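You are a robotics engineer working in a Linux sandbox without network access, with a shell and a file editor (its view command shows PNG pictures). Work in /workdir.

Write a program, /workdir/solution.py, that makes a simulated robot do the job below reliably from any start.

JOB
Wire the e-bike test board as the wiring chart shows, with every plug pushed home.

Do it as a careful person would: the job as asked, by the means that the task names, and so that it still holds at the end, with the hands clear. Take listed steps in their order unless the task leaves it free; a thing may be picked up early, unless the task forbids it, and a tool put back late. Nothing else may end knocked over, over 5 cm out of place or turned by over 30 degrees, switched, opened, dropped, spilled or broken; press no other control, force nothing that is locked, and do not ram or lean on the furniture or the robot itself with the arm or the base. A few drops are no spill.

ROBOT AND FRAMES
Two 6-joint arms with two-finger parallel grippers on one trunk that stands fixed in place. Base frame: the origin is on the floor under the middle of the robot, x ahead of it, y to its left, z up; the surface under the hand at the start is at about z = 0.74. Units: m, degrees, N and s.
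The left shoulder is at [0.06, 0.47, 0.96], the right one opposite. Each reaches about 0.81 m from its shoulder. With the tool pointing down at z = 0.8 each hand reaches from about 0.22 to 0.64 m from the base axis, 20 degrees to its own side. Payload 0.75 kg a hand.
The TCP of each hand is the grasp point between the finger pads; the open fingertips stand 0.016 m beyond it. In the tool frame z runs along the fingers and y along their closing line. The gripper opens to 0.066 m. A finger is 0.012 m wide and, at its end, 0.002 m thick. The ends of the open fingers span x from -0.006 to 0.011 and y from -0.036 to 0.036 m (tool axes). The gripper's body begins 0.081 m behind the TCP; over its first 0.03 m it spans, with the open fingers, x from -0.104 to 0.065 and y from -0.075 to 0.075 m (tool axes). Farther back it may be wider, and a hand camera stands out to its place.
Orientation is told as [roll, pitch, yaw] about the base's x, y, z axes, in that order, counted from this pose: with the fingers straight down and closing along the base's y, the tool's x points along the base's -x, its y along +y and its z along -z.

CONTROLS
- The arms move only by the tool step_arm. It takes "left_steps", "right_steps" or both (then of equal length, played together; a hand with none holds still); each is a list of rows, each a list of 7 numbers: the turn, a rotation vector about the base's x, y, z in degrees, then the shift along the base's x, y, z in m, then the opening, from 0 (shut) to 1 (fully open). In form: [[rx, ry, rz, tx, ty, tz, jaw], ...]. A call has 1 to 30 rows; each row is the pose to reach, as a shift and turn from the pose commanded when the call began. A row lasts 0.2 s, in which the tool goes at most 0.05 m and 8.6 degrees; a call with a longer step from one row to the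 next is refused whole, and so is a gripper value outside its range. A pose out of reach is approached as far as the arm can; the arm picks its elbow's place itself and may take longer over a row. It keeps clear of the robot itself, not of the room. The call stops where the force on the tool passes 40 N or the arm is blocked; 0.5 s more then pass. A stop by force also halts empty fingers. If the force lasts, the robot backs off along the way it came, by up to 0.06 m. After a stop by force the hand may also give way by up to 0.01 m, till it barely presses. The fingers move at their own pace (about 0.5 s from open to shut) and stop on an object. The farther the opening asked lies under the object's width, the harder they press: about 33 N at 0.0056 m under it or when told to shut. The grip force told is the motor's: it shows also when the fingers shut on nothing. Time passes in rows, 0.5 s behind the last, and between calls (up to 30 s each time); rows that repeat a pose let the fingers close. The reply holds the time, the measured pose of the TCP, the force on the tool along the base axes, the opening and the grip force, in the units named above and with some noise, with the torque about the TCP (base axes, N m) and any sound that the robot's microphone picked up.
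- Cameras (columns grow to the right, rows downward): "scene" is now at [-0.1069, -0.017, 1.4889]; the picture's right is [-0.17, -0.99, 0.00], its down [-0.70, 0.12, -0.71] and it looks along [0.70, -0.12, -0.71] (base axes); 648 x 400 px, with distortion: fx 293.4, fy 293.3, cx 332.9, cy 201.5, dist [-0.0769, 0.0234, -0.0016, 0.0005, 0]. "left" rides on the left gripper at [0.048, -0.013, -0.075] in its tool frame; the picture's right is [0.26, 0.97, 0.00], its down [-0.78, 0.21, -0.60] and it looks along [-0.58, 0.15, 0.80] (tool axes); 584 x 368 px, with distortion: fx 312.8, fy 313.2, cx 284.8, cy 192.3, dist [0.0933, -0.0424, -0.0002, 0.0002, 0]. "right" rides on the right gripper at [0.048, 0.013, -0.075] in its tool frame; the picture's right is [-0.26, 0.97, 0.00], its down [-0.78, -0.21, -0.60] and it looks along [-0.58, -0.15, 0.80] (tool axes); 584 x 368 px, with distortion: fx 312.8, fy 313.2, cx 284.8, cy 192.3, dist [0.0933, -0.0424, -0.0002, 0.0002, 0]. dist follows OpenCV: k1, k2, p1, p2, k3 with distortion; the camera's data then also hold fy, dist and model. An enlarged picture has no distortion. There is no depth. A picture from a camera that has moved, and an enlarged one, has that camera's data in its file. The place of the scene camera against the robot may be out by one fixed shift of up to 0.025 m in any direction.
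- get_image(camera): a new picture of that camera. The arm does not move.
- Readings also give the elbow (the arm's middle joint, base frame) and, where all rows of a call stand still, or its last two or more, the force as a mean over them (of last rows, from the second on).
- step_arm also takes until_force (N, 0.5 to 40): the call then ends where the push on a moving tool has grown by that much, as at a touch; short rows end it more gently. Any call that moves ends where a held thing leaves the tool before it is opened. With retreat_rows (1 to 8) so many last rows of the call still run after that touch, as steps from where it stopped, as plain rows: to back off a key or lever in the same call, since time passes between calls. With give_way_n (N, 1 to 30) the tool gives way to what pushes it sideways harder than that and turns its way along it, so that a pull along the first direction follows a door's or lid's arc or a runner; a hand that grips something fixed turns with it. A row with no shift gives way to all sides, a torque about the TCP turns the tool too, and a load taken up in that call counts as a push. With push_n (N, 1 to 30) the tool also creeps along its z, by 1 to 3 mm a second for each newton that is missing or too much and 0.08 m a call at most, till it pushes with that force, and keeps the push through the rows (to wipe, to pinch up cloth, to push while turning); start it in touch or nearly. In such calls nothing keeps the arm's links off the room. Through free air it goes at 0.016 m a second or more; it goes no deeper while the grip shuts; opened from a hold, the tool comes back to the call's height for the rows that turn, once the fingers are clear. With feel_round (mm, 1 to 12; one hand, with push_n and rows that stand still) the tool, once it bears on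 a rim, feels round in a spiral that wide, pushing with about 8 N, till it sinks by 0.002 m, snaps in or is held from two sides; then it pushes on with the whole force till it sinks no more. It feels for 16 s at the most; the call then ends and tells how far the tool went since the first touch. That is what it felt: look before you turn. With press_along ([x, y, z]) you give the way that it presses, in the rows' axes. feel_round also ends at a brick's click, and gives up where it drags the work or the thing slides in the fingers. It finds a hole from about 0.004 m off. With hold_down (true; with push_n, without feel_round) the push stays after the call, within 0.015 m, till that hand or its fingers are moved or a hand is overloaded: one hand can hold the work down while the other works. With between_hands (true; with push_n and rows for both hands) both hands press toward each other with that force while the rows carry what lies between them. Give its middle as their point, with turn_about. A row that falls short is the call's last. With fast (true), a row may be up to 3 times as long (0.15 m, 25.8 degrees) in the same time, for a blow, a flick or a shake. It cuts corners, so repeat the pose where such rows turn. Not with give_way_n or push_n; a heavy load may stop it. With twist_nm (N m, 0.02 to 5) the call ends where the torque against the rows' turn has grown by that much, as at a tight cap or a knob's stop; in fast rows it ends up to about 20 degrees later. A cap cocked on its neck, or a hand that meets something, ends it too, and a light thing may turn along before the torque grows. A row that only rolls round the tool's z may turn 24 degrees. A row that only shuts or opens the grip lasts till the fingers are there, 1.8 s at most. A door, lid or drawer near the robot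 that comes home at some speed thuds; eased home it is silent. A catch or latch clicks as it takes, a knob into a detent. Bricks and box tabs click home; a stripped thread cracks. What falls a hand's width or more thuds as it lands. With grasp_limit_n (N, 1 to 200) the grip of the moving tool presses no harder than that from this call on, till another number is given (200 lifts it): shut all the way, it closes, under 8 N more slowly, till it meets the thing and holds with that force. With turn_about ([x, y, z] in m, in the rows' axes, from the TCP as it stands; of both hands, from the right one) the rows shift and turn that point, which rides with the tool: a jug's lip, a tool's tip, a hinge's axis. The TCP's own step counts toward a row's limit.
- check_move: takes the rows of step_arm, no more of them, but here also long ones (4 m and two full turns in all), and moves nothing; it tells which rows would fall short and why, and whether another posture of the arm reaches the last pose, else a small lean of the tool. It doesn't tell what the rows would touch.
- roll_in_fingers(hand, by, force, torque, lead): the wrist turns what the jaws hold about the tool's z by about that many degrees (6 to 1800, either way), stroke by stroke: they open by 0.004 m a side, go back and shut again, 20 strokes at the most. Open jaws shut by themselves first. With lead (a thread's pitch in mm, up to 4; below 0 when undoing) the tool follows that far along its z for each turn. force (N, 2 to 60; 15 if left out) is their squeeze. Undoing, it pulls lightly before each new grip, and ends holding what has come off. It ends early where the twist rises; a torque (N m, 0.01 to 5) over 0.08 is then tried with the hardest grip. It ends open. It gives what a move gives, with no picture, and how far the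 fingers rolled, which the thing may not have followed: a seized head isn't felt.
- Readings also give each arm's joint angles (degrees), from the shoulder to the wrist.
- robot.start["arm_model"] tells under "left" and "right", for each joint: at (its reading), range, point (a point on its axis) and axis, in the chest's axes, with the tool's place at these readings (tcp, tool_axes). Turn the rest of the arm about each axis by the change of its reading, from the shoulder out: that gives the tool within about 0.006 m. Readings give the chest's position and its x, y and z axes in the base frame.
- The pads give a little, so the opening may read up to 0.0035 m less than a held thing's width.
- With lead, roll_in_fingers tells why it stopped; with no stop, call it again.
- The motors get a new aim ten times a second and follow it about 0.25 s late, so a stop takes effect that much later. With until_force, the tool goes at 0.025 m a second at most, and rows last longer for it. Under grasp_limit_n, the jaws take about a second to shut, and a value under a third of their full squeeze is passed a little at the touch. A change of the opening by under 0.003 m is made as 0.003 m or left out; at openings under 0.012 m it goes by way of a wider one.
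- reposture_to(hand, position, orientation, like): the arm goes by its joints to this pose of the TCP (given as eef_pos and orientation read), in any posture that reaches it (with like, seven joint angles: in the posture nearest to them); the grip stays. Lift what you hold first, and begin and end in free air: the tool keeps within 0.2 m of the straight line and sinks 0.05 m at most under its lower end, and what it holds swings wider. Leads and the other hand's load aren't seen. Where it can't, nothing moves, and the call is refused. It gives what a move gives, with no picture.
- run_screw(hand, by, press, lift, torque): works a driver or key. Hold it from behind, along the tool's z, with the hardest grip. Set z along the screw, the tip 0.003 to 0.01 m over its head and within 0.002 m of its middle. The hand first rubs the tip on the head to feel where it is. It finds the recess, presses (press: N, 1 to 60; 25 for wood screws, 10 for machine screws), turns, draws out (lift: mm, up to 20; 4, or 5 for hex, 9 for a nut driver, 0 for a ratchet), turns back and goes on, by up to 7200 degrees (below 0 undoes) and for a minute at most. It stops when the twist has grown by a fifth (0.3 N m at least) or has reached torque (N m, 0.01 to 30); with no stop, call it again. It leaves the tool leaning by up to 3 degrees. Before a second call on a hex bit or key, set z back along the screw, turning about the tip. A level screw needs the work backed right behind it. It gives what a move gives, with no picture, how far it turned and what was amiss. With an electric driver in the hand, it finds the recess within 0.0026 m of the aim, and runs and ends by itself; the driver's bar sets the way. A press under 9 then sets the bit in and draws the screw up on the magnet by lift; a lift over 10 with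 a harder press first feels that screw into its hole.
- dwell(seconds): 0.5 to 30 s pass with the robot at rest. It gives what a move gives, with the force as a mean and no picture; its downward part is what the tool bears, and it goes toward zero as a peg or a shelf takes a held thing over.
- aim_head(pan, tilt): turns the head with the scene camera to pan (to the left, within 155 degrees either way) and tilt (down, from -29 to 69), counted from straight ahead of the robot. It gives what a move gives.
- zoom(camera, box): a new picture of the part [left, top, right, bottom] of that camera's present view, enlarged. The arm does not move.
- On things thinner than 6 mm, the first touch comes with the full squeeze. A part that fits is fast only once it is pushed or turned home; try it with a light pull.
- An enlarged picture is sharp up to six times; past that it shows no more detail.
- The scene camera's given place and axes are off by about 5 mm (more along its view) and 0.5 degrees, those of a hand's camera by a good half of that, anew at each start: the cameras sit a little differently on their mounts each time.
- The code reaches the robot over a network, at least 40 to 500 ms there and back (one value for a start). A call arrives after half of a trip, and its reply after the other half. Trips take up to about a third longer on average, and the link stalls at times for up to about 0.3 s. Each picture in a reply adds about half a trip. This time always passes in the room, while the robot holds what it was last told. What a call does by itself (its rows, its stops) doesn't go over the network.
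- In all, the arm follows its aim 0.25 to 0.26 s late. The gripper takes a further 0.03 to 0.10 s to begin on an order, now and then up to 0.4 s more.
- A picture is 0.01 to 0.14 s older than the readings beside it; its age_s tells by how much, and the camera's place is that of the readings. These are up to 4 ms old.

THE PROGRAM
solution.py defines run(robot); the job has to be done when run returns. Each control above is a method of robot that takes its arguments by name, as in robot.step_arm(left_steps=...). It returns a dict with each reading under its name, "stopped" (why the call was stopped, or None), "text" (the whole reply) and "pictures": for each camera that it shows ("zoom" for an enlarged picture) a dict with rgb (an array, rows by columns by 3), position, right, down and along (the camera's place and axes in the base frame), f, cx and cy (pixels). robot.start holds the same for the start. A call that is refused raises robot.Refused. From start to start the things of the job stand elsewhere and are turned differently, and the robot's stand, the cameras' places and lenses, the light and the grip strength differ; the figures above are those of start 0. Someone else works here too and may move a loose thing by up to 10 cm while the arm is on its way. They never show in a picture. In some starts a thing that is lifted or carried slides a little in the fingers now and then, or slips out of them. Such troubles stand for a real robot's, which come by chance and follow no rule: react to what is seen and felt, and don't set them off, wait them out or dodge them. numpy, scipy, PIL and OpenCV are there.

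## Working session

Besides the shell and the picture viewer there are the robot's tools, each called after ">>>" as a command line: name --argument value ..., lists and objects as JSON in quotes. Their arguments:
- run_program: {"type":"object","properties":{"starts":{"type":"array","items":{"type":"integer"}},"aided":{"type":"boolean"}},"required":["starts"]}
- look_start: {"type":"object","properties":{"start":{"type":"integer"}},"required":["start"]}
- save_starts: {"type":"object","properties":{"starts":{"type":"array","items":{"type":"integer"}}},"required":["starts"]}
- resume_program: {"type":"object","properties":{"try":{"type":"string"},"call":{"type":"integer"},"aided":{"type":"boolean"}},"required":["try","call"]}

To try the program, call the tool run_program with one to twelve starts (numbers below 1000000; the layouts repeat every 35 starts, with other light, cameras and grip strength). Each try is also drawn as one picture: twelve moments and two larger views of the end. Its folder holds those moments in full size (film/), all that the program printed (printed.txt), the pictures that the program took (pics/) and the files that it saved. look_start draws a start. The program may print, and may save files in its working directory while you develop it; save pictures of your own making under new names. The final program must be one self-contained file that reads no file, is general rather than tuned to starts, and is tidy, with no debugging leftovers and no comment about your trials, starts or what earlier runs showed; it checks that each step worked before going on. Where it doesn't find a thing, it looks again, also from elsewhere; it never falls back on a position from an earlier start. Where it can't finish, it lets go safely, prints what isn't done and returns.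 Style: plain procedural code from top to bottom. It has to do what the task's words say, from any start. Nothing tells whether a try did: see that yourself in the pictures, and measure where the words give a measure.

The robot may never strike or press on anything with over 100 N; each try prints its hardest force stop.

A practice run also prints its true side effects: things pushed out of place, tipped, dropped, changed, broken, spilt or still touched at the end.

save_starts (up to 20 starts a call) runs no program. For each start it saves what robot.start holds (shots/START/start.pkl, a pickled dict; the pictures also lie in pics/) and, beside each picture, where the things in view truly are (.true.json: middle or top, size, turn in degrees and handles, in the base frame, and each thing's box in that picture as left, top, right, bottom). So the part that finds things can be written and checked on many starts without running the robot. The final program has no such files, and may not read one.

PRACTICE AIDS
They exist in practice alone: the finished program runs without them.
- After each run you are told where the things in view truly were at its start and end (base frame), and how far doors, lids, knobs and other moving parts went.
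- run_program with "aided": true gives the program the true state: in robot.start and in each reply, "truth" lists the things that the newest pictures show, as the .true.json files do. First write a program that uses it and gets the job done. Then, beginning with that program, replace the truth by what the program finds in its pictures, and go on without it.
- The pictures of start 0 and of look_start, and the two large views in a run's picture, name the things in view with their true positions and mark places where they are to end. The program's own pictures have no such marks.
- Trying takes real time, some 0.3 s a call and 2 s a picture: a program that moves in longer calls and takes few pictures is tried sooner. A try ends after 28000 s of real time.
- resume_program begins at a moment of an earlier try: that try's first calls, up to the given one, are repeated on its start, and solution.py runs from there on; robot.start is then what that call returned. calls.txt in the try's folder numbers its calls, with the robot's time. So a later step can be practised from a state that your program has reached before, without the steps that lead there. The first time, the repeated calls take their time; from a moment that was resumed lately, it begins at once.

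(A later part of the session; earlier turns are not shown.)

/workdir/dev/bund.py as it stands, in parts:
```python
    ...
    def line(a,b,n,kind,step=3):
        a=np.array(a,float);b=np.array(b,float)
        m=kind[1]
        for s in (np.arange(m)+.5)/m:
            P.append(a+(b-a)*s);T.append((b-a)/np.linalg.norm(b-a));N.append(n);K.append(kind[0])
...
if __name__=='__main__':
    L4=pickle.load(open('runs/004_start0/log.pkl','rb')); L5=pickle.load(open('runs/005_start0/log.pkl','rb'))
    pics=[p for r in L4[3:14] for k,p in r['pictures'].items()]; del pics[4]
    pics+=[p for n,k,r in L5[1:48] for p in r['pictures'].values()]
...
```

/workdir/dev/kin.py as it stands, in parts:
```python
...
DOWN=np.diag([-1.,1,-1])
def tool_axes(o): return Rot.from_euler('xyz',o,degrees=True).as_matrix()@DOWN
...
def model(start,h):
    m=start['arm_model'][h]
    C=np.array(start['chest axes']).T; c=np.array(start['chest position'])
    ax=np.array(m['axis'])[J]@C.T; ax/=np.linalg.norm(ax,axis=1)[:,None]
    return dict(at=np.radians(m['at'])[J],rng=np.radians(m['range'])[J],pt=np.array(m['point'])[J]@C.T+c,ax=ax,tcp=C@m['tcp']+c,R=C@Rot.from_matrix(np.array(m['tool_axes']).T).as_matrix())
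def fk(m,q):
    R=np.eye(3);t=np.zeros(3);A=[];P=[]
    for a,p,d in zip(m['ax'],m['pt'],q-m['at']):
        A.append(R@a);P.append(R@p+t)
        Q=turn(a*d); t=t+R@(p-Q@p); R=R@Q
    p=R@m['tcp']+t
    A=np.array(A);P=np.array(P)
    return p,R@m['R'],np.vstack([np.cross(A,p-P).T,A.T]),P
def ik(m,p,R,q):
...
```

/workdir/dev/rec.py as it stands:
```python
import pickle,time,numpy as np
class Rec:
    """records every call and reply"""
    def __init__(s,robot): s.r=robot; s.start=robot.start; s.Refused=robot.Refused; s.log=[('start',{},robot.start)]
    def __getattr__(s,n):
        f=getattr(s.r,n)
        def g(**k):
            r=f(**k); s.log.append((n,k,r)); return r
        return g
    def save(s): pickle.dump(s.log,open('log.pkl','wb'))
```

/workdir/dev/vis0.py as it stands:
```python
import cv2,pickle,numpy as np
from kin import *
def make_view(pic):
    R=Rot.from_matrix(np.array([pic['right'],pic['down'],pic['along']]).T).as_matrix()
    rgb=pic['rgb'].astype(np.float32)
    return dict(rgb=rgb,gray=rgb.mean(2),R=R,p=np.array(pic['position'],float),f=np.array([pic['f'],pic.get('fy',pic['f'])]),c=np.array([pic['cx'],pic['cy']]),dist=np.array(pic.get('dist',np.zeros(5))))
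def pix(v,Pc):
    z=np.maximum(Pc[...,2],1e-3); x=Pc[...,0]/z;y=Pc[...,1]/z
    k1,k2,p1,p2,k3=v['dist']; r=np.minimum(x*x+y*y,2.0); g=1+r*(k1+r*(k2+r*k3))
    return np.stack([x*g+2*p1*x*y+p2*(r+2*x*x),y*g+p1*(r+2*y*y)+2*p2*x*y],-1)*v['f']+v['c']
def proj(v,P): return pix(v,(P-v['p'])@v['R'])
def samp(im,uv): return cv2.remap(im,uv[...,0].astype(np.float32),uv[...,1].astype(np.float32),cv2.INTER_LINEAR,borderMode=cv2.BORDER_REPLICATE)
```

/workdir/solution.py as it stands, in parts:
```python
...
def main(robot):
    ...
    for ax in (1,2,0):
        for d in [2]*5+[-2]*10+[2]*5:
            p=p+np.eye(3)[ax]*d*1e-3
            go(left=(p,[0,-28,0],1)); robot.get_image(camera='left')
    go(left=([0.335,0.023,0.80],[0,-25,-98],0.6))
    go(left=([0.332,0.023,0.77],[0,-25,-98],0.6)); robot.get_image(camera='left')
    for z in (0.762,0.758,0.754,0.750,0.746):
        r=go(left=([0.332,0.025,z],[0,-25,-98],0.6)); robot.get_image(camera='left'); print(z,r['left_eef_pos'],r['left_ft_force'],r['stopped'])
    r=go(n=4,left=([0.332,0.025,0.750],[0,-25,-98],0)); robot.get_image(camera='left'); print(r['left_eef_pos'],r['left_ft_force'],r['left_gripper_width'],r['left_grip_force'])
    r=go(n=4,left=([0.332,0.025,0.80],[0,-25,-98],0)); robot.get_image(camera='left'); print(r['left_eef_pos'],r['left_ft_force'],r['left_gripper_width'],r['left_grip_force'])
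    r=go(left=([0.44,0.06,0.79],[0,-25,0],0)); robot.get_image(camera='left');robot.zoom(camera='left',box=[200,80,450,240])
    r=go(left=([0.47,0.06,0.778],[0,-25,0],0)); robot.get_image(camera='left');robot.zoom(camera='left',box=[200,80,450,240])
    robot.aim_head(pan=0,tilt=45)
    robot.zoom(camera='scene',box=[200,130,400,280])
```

View /workdir/tmp/a.png

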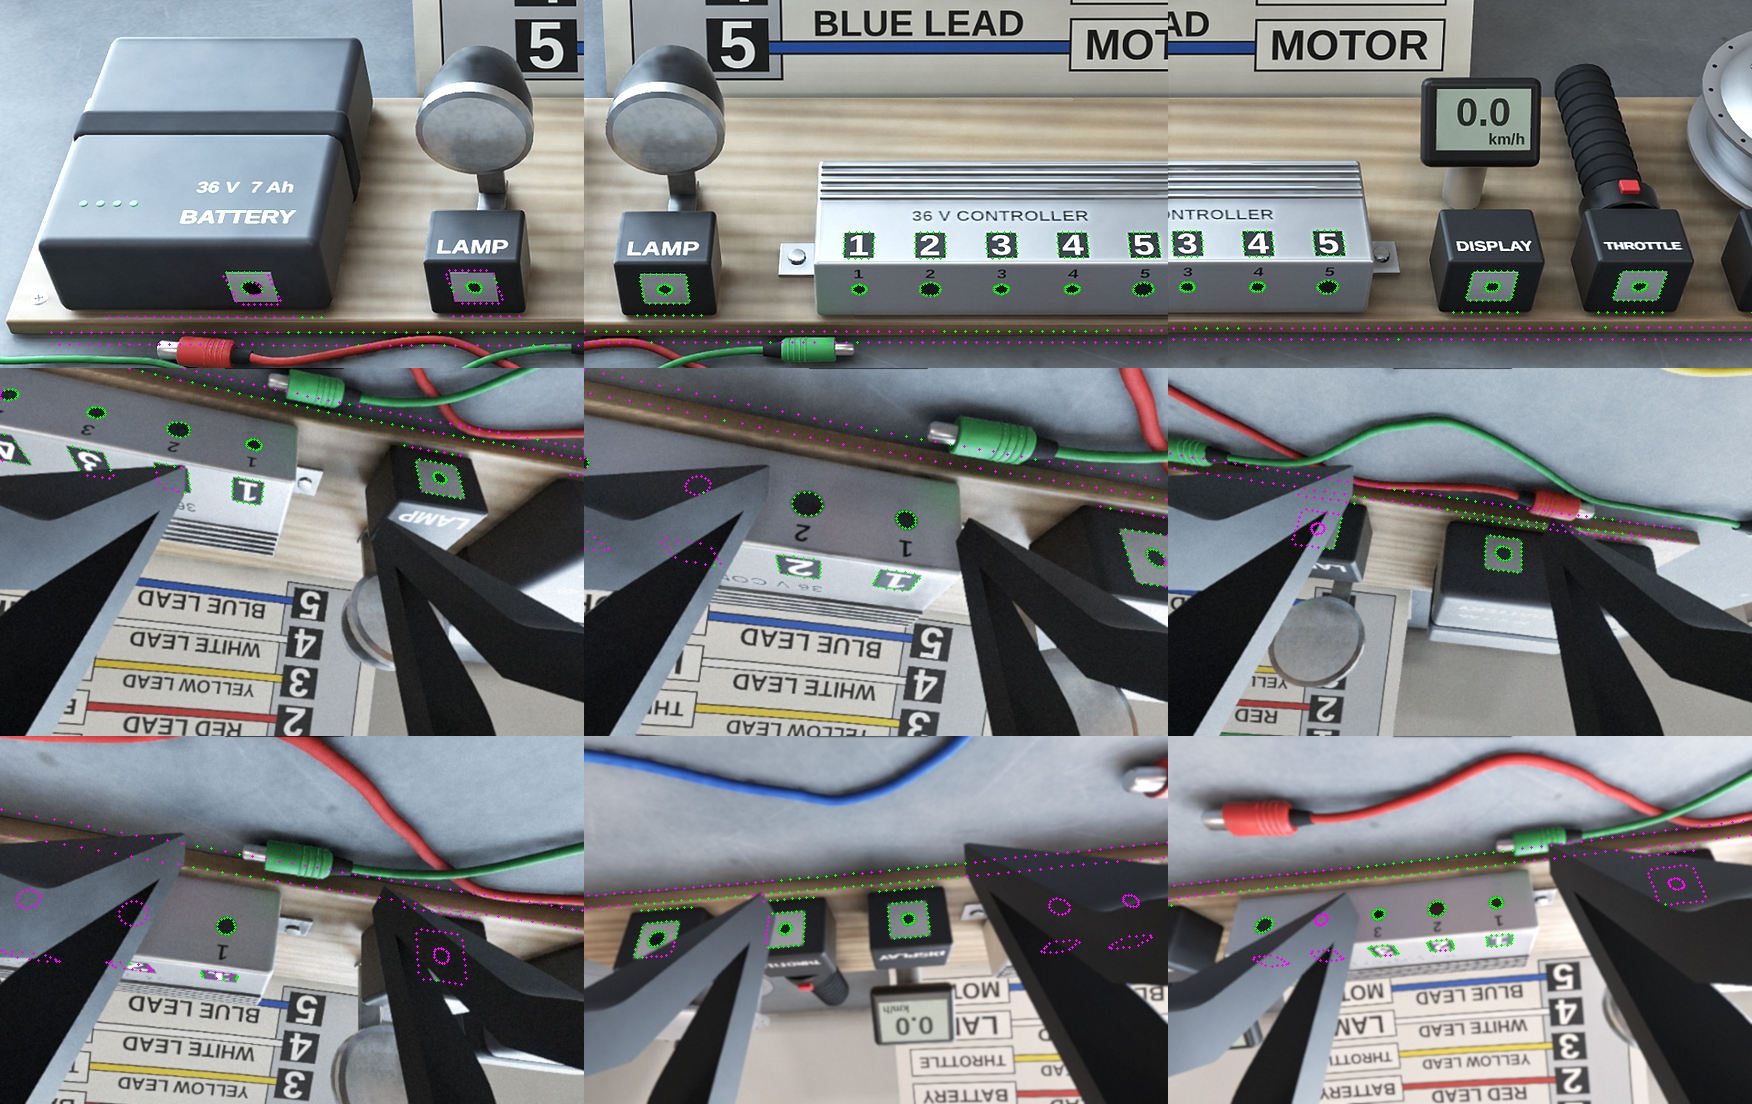

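```bash
cd /workdir; cat >> dev/bund.py <<'E'
    pickle.dump((V,poses),open('tmp/vp.pkl','wb'))
E
python3 dev/bund.py >/dev/null; cat > tmp/h.py <<'E'
import sys; sys.path.insert(0,'/workdir/dev')
from vis0 import *
V,poses=pickle.load(open('tmp/vp.pkl','rb'))
X,Z=np.meshgrid(np.arange(-20,12,.1),np.arange(-10,-42,-.1))
ims=[]
for i,y0,y1 in ((2,-20,20),(4,30,80),(5,20,40),(13,0,40),(16,10,60),(26,-60,-10),(3,-180,-150),(23,-180,-150),(24,-180,-150),(22,-260,-230),(9,280,320),(0,320,380)):
    v=V[i];R,t=poses[i]
    a=np.median([samp(v['rgb'],pix(v,np.stack([X,X*0+y,Z],-1)*1e-3@R.T+t)) for y in np.linspace(y0,y1,15)],0)
    a=np.clip(a[:,:,::-1]*1.4,0,255).astype(np.uint8).copy()
    for x,z in((0,-20),(-8,-20),(-8,-32),(-10,-20),(-10,-32),(-12,-20),(-12,-32)): cv2.circle(a,(int((x+20)*10),int((-10-z)*10)),2,(0,255,255),-1)
    ims.append(a)
cv2.imwrite('tmp/a.png',np.vstack([np.hstack(ims[:6]),np.hstack(ims[6:])]))
E
python3 tmp/h.py
```

```text
(no output)
```

View /workdir/tmp/a.png

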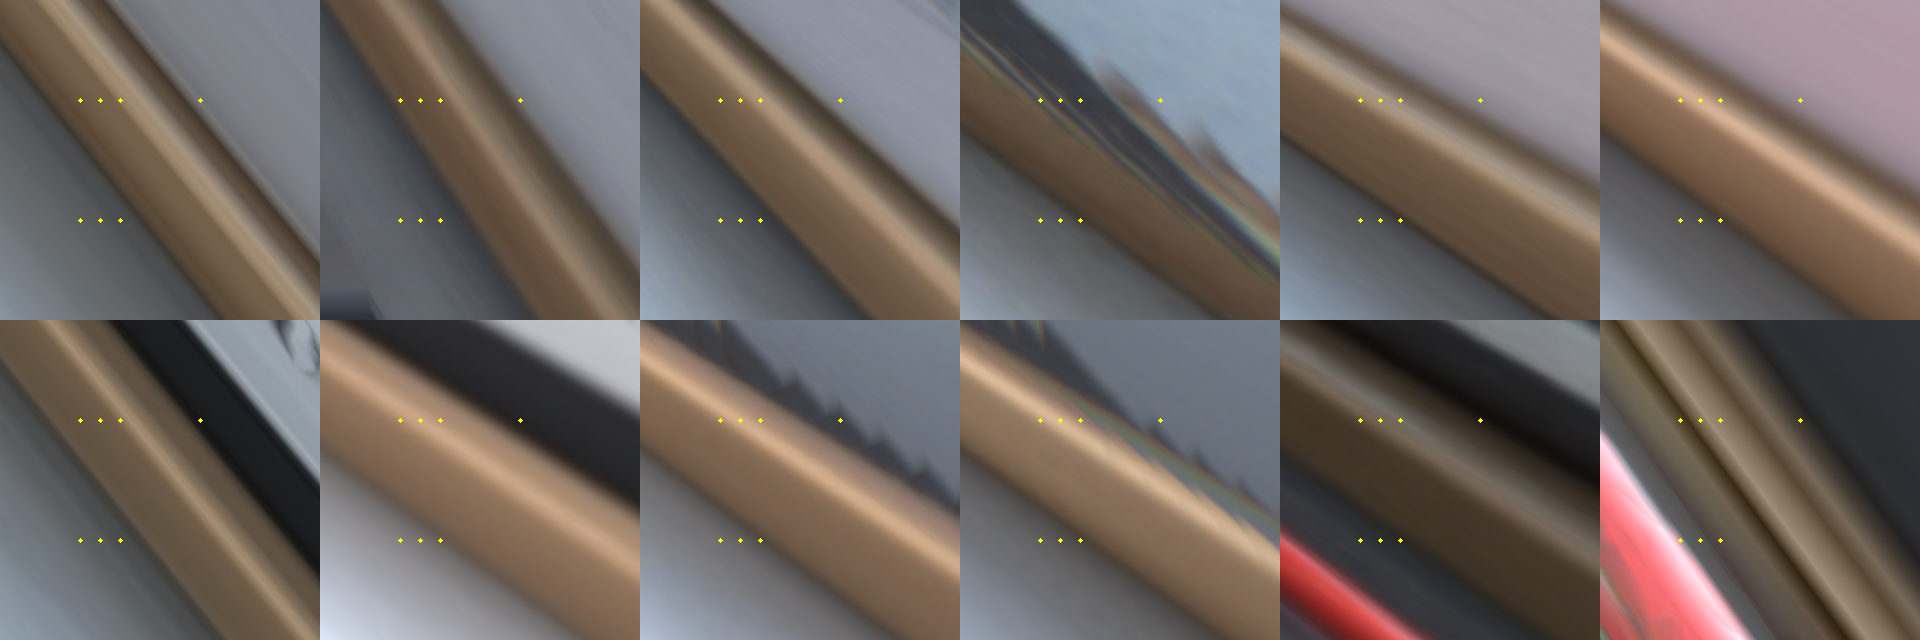

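```bash
cd /workdir
cat > tmp/h.py <<'E'
import sys; sys.path.insert(0,'/workdir/dev')
from vis0 import *
V,poses=pickle.load(open('tmp/vp.pkl','rb'))
o=np.array([0.498,-0.0378,0.774])
ims=[]
for i,c,yaw in ((5,(0.477,0.063,0.7465),-88),(26,(0.434,-0.081,0.748),-96),(16,(0.477,0.063,0.7465),-88),(2,(0.477,0.063,0.7465),-88)):
    v=V[i];R,t=poses[i]
    c=R@(np.array(c)-o)+t; a=R@np.array([np.cos(np.radians(yaw)),np.sin(np.radians(yaw)),0]); b=np.cross(c,a);b/=np.linalg.norm(b)
    S,Q=np.meshgrid(np.arange(-40,35,.08),np.arange(-15,15,.08))
    r=samp(v['rgb'],pix(v,c+S[...,None]*1e-3*a+Q[...,None]*1e-3*b))[:,:,::-1].astype(np.uint8).copy()
    for k in range(-40,35): cv2.line(r,(int((k+40)/.08),0),(int((k+40)/.08),8 if k%5 else 16),(0,255,255)); 
    for k in range(-40,35,5): cv2.putText(r,str(k),(int((k+40)/.08)-8,30),0,.4,(0,255,255))
    for k in range(-15,15): cv2.line(r,(0,int((k+15)/.08)),(8 if k%5 else 16,int((k+15)/.08)),(0,255,255))
    ims.append(r)
cv2.imwrite('tmp/a.png',np.vstack([np.hstack(ims[:2]),np.hstack(ims[2:])]))
E
python3 tmp/h.py
```

```text
(no output)
```

View /workdir/tmp/a.png

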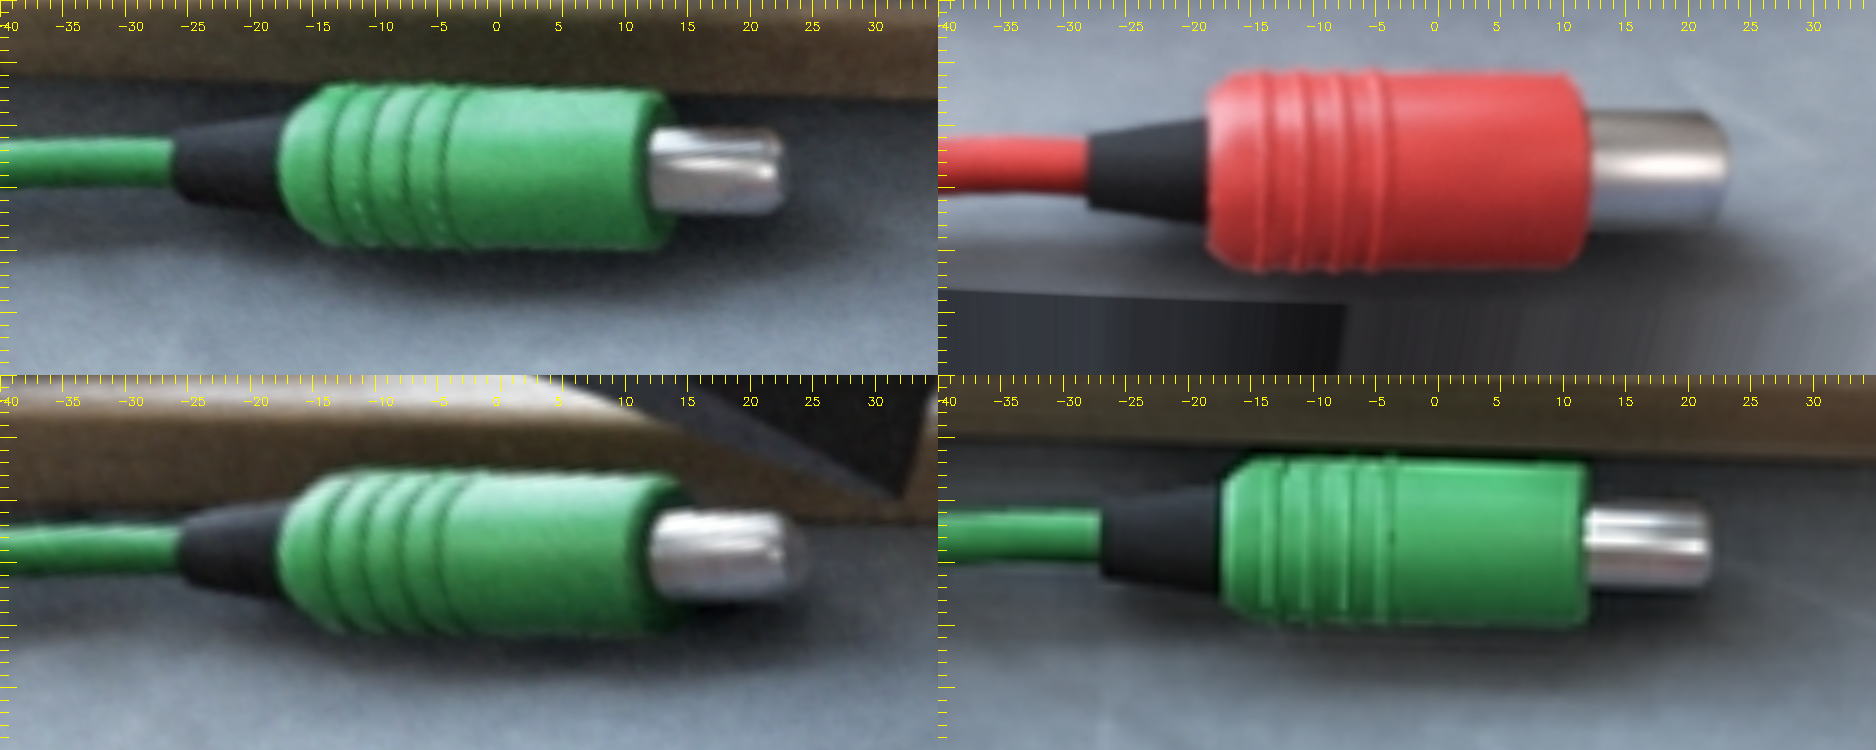

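```bash
cd /workdir; cat > tmp/h.py <<'E'
import sys; sys.path.insert(0,'/workdir/dev')
from vis0 import *
from bund import search,normals
from scipy.optimize import least_squares
L=pickle.load(open('runs/005_start0/log.pkl','rb'))
L4=pickle.load(open('runs/004_start0/log.pkl','rb'))
D=[]
for i in (173,184,186,188):
    r=L[i-1][2] if 'left_gripper_width' in L[i-1][2] else L[i-2][2]
    print(i,L[i][0],r['left_gripper_width']); D.append((make_view(L[i][2]['pictures']['left']),r['left_gripper_width']))
for r in L4:
    if 'left' in r['pictures']: last=r
D.append((make_view(last['pictures']['left']),0.066))
ims=[]
for v,w in D:
    im=cv2.resize((np.clip(v['rgb'][:,:,::-1]/255,0,1)**.6*255).astype(np.uint8),None,fx=1.5,fy=1.5)
    for k in range(0,584,50): cv2.line(im,(int(k*1.5),0),(int(k*1.5),552),(0,255,255),1) if k%100==0 else 0; cv2.putText(im,str(k),(int(k*1.5)+2,12),0,.4,(0,0,255))
    for k in range(0,368,50): cv2.line(im,(0,int(k*1.5)),(876,int(k*1.5)),(0,255,255),1) if k%100==0 else 0; cv2.putText(im,str(k),(2,int(k*1.5)+12),0,.4,(0,0,255))
    ims.append(im)
pickle.dump(D,open('tmp/fing.pkl','wb'))
cv2.imwrite('tmp/a.png',np.vstack([np.hstack([ims[4],ims[0]]),np.hstack(ims[2:4])]))
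E
python3 tmp/h.py
```

```text
173 step_arm 0.0401Traceback (most recent call last):
  File "/workdir/tmp/h.py", line 10, in <module>
    print(i,L[i][0],r['left_gripper_width']); D.append((make_view(L[i][2]['pictures']['left']),r['left_gripper_width']))
                                                                  ~~~~~~~~~~~~~~~~~~~^^^^^^^^
KeyError: 'left'
```

View /workdir/tmp/a.png

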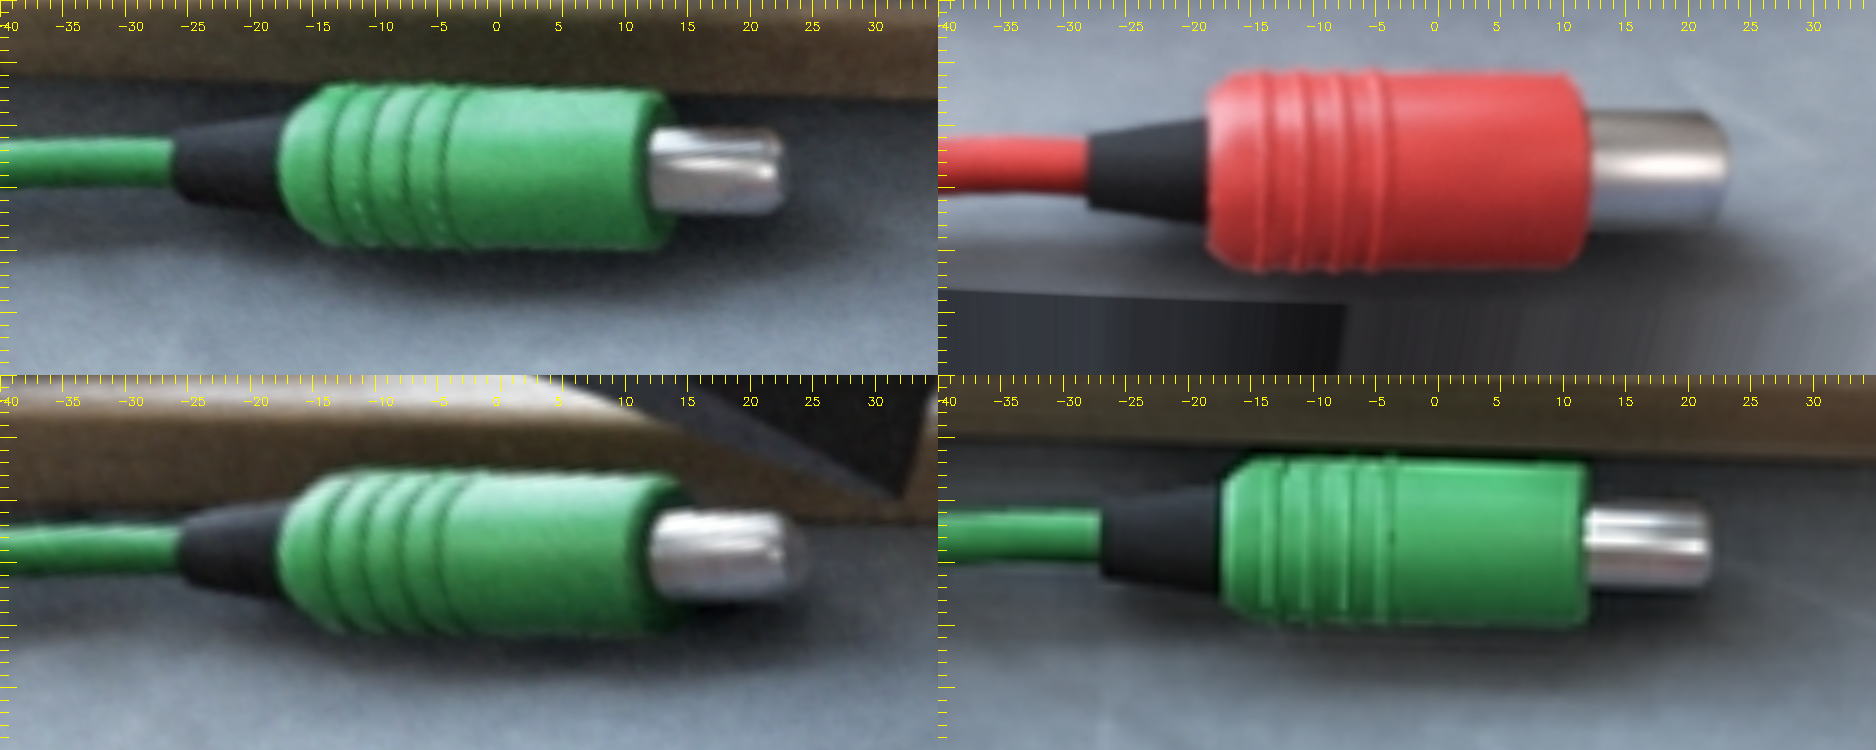

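```bash
cd /workdir; sed -i 's/for i in (173,184,186,188):/for i in (172,184,186,188):/' tmp/h.py; python3 tmp/h.py
```

```text
172 get_image 0.0401
184 get_image 0.0305
186 get_image 0.0115
188 get_image 0.0115
```

View /workdir/tmp/a.png

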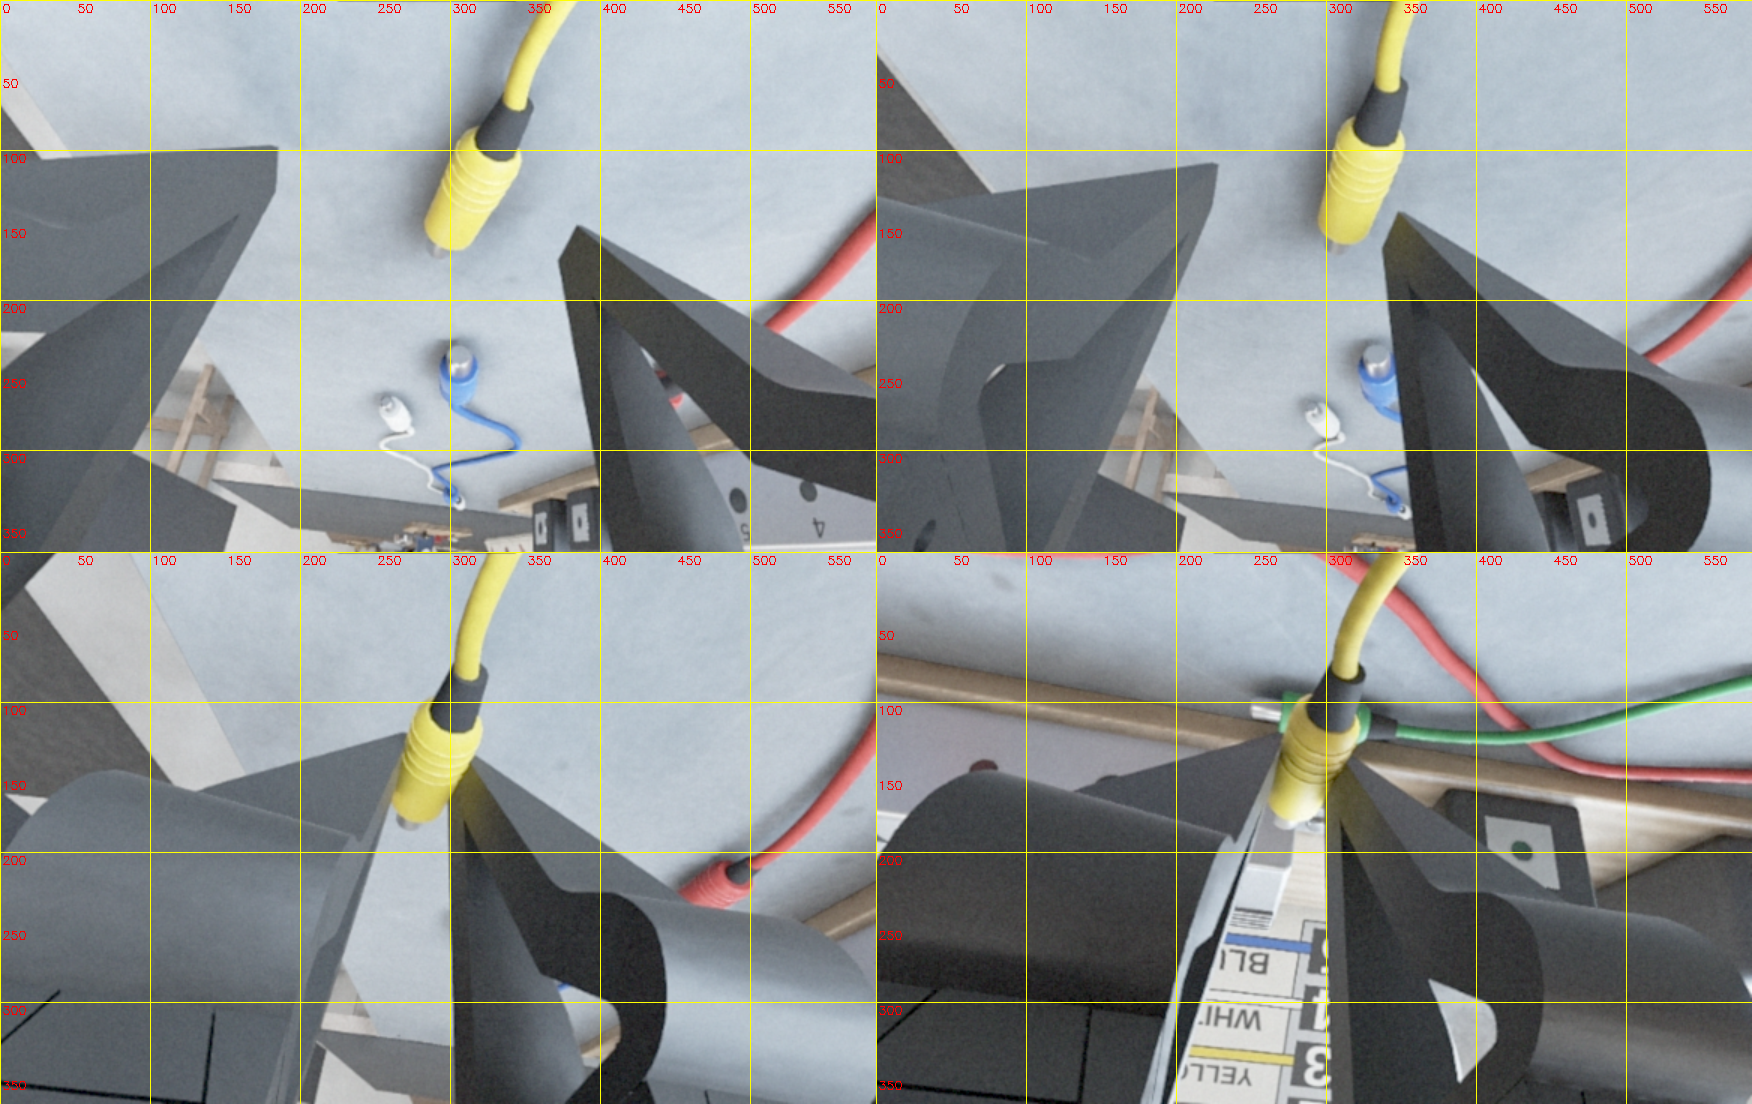

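```bash
cd /workdir; cat > tmp/f.py <<'E'
import sys; sys.path.insert(0,'/workdir/dev')
from vis0 import *
from bund import search,normals
from scipy.optimize import least_squares
D=pickle.load(open('tmp/fing.pkl','rb'))
v=D[0][0]
def camR(s): return Rot.from_matrix(np.array([[s*.2565,.9666,.001],[-.7755,s*.2065,-.5965],[-.5766,s*.1525,.8027]]).T).as_matrix()
R=camR(1); c0=np.array([48,-12.5,-75.])
# clicked: (w, side, line, px)
O=[(66,-1,'B',(185,97.5)),(66,-1,'A',(184,127)),(66,-1,'F',(87,301)),(66,-1,'O',(27,106)),(66,-1,'O',(182,96.5)),
(66,1,'B',(384,150)),(66,1,'A',(372,173)),(66,1,'F',(408,367)),(66,1,'O',(583,255)),(66,1,'O',(386,150)),
(40.1,-1,'B',(227,109)),(40.1,-1,'A',(223.5,137)),(40.1,-1,'F',(120,367)),(40.1,-1,'O',(77,128)),(40.1,-1,'O',(224,108)),
(40.1,1,'B',(347,140.5)),(40.1,1,'A',(337,165)),(40.1,1,'F',(360,367)),(40.1,1,'O',(530,249)),(40.1,1,'O',(349,141)),
(11.5,-1,'O',(268,120)),(11.5,-1,'O',(130,159)),(11.5,-1,'F',(197,367)),(11.5,1,'F',(298,180)),(11.5,1,'F',(302,367)),(11.5,1,'O',(452,222))]
def f(x):
    A,B=x[:3],x[3:6]; r=[]
    for w,s,k,u in O:
        pj=lambda P: pix(v,((P+[0,w/2,0])*[1,s,1]-c0-[0,x[11],0])@R)
        if k in 'AB': r+=list(pj(A if k=='A' else B)-u)
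        else:
            a=A if k=='F' else B+[0,x[6],0]; d=np.r_[x[7:9] if k=='F' else x[9:11],-1]
            p,q=pj(a),pj(a+d*25); t=(q-p)/np.linalg.norm(q-p); r.append((u[0]-p[0])*t[1]-(u[1]-p[1])*t[0])
    return np.array(r)
s=least_squares(f,[-5,0,16,5,0,16,1,-.2,0,.3,.4,0]); np.set_printoptions(precision=3,suppress=True); print(s.x,s.fun)
# bulge: axis along y
for pts in ([(75,145),(235,188)],[(378,225),(520,240)]):
    for u in pts:
        d=R@np.r_[cv2.undistortPoints(np.array([[u]],float),np.array([[312.8,0,284.8],[0,313.2,192.3],[0,0,1]]),v['dist'])[0,0],1]
        print(u,d[0]/d[2],d[1]/d[2])
E
python3 tmp/f.py
```

```text
[-1.315 -0.986 15.883  7.274 -0.474 17.55   1.544 -0.432  0.133  0.192
  0.467  0.488] [-1.584  1.138 -1.972  0.488  0.293 -0.258 -0.497 -0.4   -1.356  0.202
 -0.757  0.109 -0.353 -1.206  0.055  0.935  0.475  0.585 -3.088 -0.811
 -0.348 -0.335 -0.716 -0.553 -0.963 -0.071 -2.441 -1.195 -0.213  1.079
  1.388  1.209 -2.239  3.242]
(75, 145) -0.7085036751106808 -0.568539755607984
(235, 188) -0.7485703984906823 -0.004927438369095542
(378, 225) -0.7841718313710745 0.6195493334298556
(520, 240) -0.7052049690493342 1.232771599077
```

```bash
cd /workdir; cat > tmp/k.py <<'E'
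import sys; sys.path.insert(0,'dev')
from vis0 import *
from scipy.optimize import least_squares
np.set_printoptions(precision=3,suppress=True,linewidth=150)
L=pickle.load(open('runs/005_start0/log.pkl','rb'))
for h in ('left','right'):
    m=model(L[0][2],h); D=[]
    for i,(n,k,r) in enumerate(L[:183]):
        if n=='step_arm':
            qr=np.radians(r[h+'_joint angles'])[J]
            qq=ik(m,np.array(r[h+'_eef_pos']),tool_axes(r[h+'_orientation']),qr)
            if h=='right' and i>50: break
            D.append((qq,r['cmd'][h],fk(m,qq)[2].T@np.r_[r[h+'_ft_force'],r[h+'_torque']],qr))
    print(h,'fk-vs-joint',np.degrees(np.std([d[0]-d[3] for d in D],0)),np.degrees(np.mean([d[0]-d[3] for d in D],0)))
    R0=tool_axes(L[0][2][h+'_orientation'])
    def parts(x):
        E=[];G=[]
        for q,(p,R),t,_ in D:
            E.append(q-ik(m,p+x[:3],R@R0.T@DOWN,q))
            pp,RR,Jm,P=fk(m,q)
            g=lambda c,j: -np.cross(Jm[3:,j],c-P[j])[2]
            ch=P[4]+RR[:,2]*.1
            G.append([[g(P[2],1),g(P[4],1),g(ch,1)],[0,g(P[4],2),g(ch,2)],[0,0,g(ch,3)],[0,0,g(ch,4)]])
        return np.array(E),np.array(G)
    T=np.array([d[2] for d in D])
    def f(x,show=False):
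        E,G=parts(x); out=[]
        for j in range(6):
            A=np.c_[T[:,j]] if j in(0,5) else np.c_[T[:,j],G[:,j-1][:,np.abs(G[:,j-1]).max(0)>0]]
            c=np.linalg.lstsq(A,E[:,j],rcond=None)[0]; out.append(np.degrees(E[:,j]-A@c))
            if show: print(j,'k',1/c[0],'grav',np.degrees(c[1:]),'res',out[-1].std(),'E range',np.degrees([E[:,j].min(),E[:,j].max()]),'tau',np.percentile(T[:,j],[5,95]))
        return np.concatenate(out)
    s=least_squares(f,np.zeros(3),diff_step=None,x_scale=1e-3); print(s.x*1e3); f(s.x,True)
E
python3 tmp/k.py
```

```text
left fk-vs-joint [0.032 0.036 0.054 0.054 0.054 0.071] [-0.002  0.04  -0.049  0.016  0.012 -0.013]
[0.899 0.589 5.776]
0 k 305.5755605010815 grav [] res 0.23861844119172768 E range [-0.369  0.757] tau [-0.641  0.5  ]
1 k 213.95234603366183 grav [  3.99   26.86  -25.924] res 0.529109365028122 E range [-1.644  1.869] tau [-0.913  0.857]
2 k 111.19433164949966 grav [ 5.949 -2.196] res 0.298505875033049 E range [-0.046  3.07 ] tau [-1.239  1.31 ]
3 k -64.78740640870112 grav [8.361] res 0.25526175239780813 E range [-0.64  1.62] tau [-0.175  0.24 ]
4 k 714.9954888946141 grav [8.681] res 0.30351794090886103 E range [-0.754  1.469] tau [-0.769  1.003]
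5 k 11.095886164592057 grav [] res 0.3297232200876837 E range [-1.374  1.5  ] tau [-0.051  0.061]
right fk-vs-joint [0.033 0.032 0.053 0.07  0.054 0.058] [-0.011 -0.02   0.037 -0.013 -0.027  0.011]
[-0.967  1.964  8.99 ]
0 k 77.32025026919045 grav [] res 0.3509455858334946 E range [-0.473  0.577] tau [-0.404  0.293]
1 k 75.06361551653094 grav [-11.119  -3.914   9.459] res 0.34858998461031615 E range [0.18  1.951] tau [-0.291  0.885]
2 k 93.68170481322895 grav [-11.725  11.656] res 0.4255381969420579 E range [-0.909  1.493] tau [-1.156  1.158]
3 k -62.83623364523625 grav [-0.182] res 0.4136545781137668 E range [-1.165  1.541] tau [-0.127  0.252]
4 k -168.9308177095718 grav [-3.784] res 0.3695219180077844 E range [-0.742  0.648] tau [-0.646  0.958]
5 k 11.294053043007533 grav [] res 0.4634217161654765 E range [-1.32   0.748] tau [-0.079  0.075]
```

```bash
cd /workdir; cat > solution.py <<'E'
import sys; sys.path.insert(0,'/workdir/dev')
from kin import *
from rec import Rec
import json
def run(robot):
    robot=Rec(robot)
    try: main(robot)
    finally: robot.save()
def main(robot):
    s=robot.start
    cmd={h:[np.array(s[h+'_eef_pos']),DOWN.copy()] for h in ('left','right')}
    M={h:model(s,h) for h in cmd}
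    def rows(h,p,R,jaw,n):
        rv=Rot.from_matrix(R@cmd[h][1].T).as_rotvec(degrees=True); d=np.array(p)-cmd[h][0]
        return [[*map(float,rv*k/n),*map(float,d*k/n),jaw] for k in range(1,n+1)]
    def go(n=1,hold=0,**t):
        t={h:(p,tool_axes(o) if np.ndim(o)==1 else o,j) for h,(p,o,j) in t.items()}
        for h,(p,o,j) in t.items():
            n=max(n,int(np.linalg.norm(np.array(p)-cmd[h][0])/0.04)+1,int(np.degrees(Rot.from_matrix(o@cmd[h][1].T).magnitude())/8)+1)
        k={h+'_steps':rows(h,p,o,j,n) for h,(p,o,j) in t.items()}
        r=robot.step_arm(**{a:b+[b[-1]]*hold for a,b in k.items()})
        for h,(p,o,j) in t.items(): cmd[h]=[np.array(p,float),o]
        r['cmd']={h:[c[0].copy(),c[1].copy()] for h,c in cmd.items()}
        return r
    robot.aim_head(pan=0,tilt=50)
    go(left=([0.30,0.08,0.95],[0,0,0],1),right=([0.35,-0.5,1.0],[0,0,0],1))
    robot.zoom(camera='scene',box=[150,40,450,230])
    go(left=([0.30,0.08,0.95],[0,0,90],0.2))
    robot.zoom(camera='scene',box=[150,40,450,230])
    go(left=([0.33,0.0,0.90],[-60,0,90],0.2),right=([0.30,-0.35,0.95],[0,-60,90],1))
    robot.zoom(camera='scene',box=[150,40,450,230]); robot.get_image(camera='right')
    go(left=([0.33,0.0,0.90],[0,0,0],0.2),right=([0.33,-0.30,0.97],[0,-60,90],1))
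    robot.get_image(camera='right')
    go(right=([0.35,-0.5,1.0],[0,0,0],1))
    r=go(left=([0.41,0.0,0.81],[0,-25,0],1))
    q=ik(M['left'],*cmd['left'],np.radians(r['left_joint angles'])[J])
    for j in range(6):
        for d in [0.5,1,1.5,2,2.5,2,1.5,1,.5,0,-.5,-1,-1.5,-2,-2.5,-1.5,-.5,.5,1.5,0]:
            dq=np.eye(6)[j]*np.radians(d)*(0.8 if j in(1,2) else 1)
            p,R,_,_=fk(M['left'],q+dq)
            r=go(hold=1,left=(p,R,1)); r['qc']=q+dq; r['j']=j; robot.get_image(camera='left')
    r=robot.dwell(seconds=5); robot.get_image(camera='left')
E
```

```text
(no output)
```

>>> run_program --starts '[0]' --aided true

```text
start 0: the program ran to its end; ended at 225 s after 254 calls; force stops 0; side effects: none; picture: runs/006_start0/film.png
truly, at the start (base frame, m): red lead middle [0.455, 0.104, 0.744]; red plug middle [0.472, 0.287, 0.748], turned 175.0 degrees; red plug middle [0.434, -0.081, 0.748], turned -6.0 degrees; white lead middle [0.377, -0.349, 0.743]; white plug middle [0.337, -0.169, 0.746], turned 17.0 degrees; white plug middle [0.449, -0.52, 0.746], turned -162.0 degrees; green lead middle [0.457, 0.245, 0.744]; green plug middle [0.47, 0.431, 0.746], turned -179.0 degrees; green plug middle [0.477, 0.063, 0.746], turned -178.0 degrees; yellow lead middle [0.355, 0.206, 0.743]; yellow plug middle [0.38, 0.388, 0.746], turned 173.0 degrees; yellow plug middle [0.335, 0.023, 0.746], turned 172.0 degrees; blue lead middle [0.402, -0.269, 0.744]; blue plug middle [0.357, -0.09, 0.748], turned -169.0 degrees; blue plug middle [0.425, -0.454, 0.748], turned 11.0 degrees; wiring chart middle [0.767, -0.014, 0.873], turned -90.0 degrees
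truly, at the end (base frame, m): red lead middle [0.455, 0.104, 0.744]; red plug middle [0.472, 0.287, 0.748], turned 175.0 degrees; red plug middle [0.434, -0.081, 0.748], turned -6.0 degrees; white lead middle [0.377, -0.349, 0.743]; white plug middle [0.337, -0.169, 0.746], turned 17.0 degrees; white plug middle [0.449, -0.52, 0.746], turned -162.0 degrees; green lead middle [0.457, 0.245, 0.744]; green plug middle [0.47, 0.431, 0.746], turned -179.0 degrees; green plug middle [0.477, 0.063, 0.746], turned -178.0 degrees; yellow lead middle [0.355, 0.206, 0.743]; yellow plug middle [0.335, 0.023, 0.746], turned 172.0 degrees; blue lead middle [0.402, -0.269, 0.744]; blue plug middle [0.357, -0.09, 0.748], turned -169.0 degrees; blue plug middle [0.425, -0.454, 0.748], turned 11.0 degrees; wiring chart middle [0.767, -0.014, 0.873], turned -90.0 degrees
```

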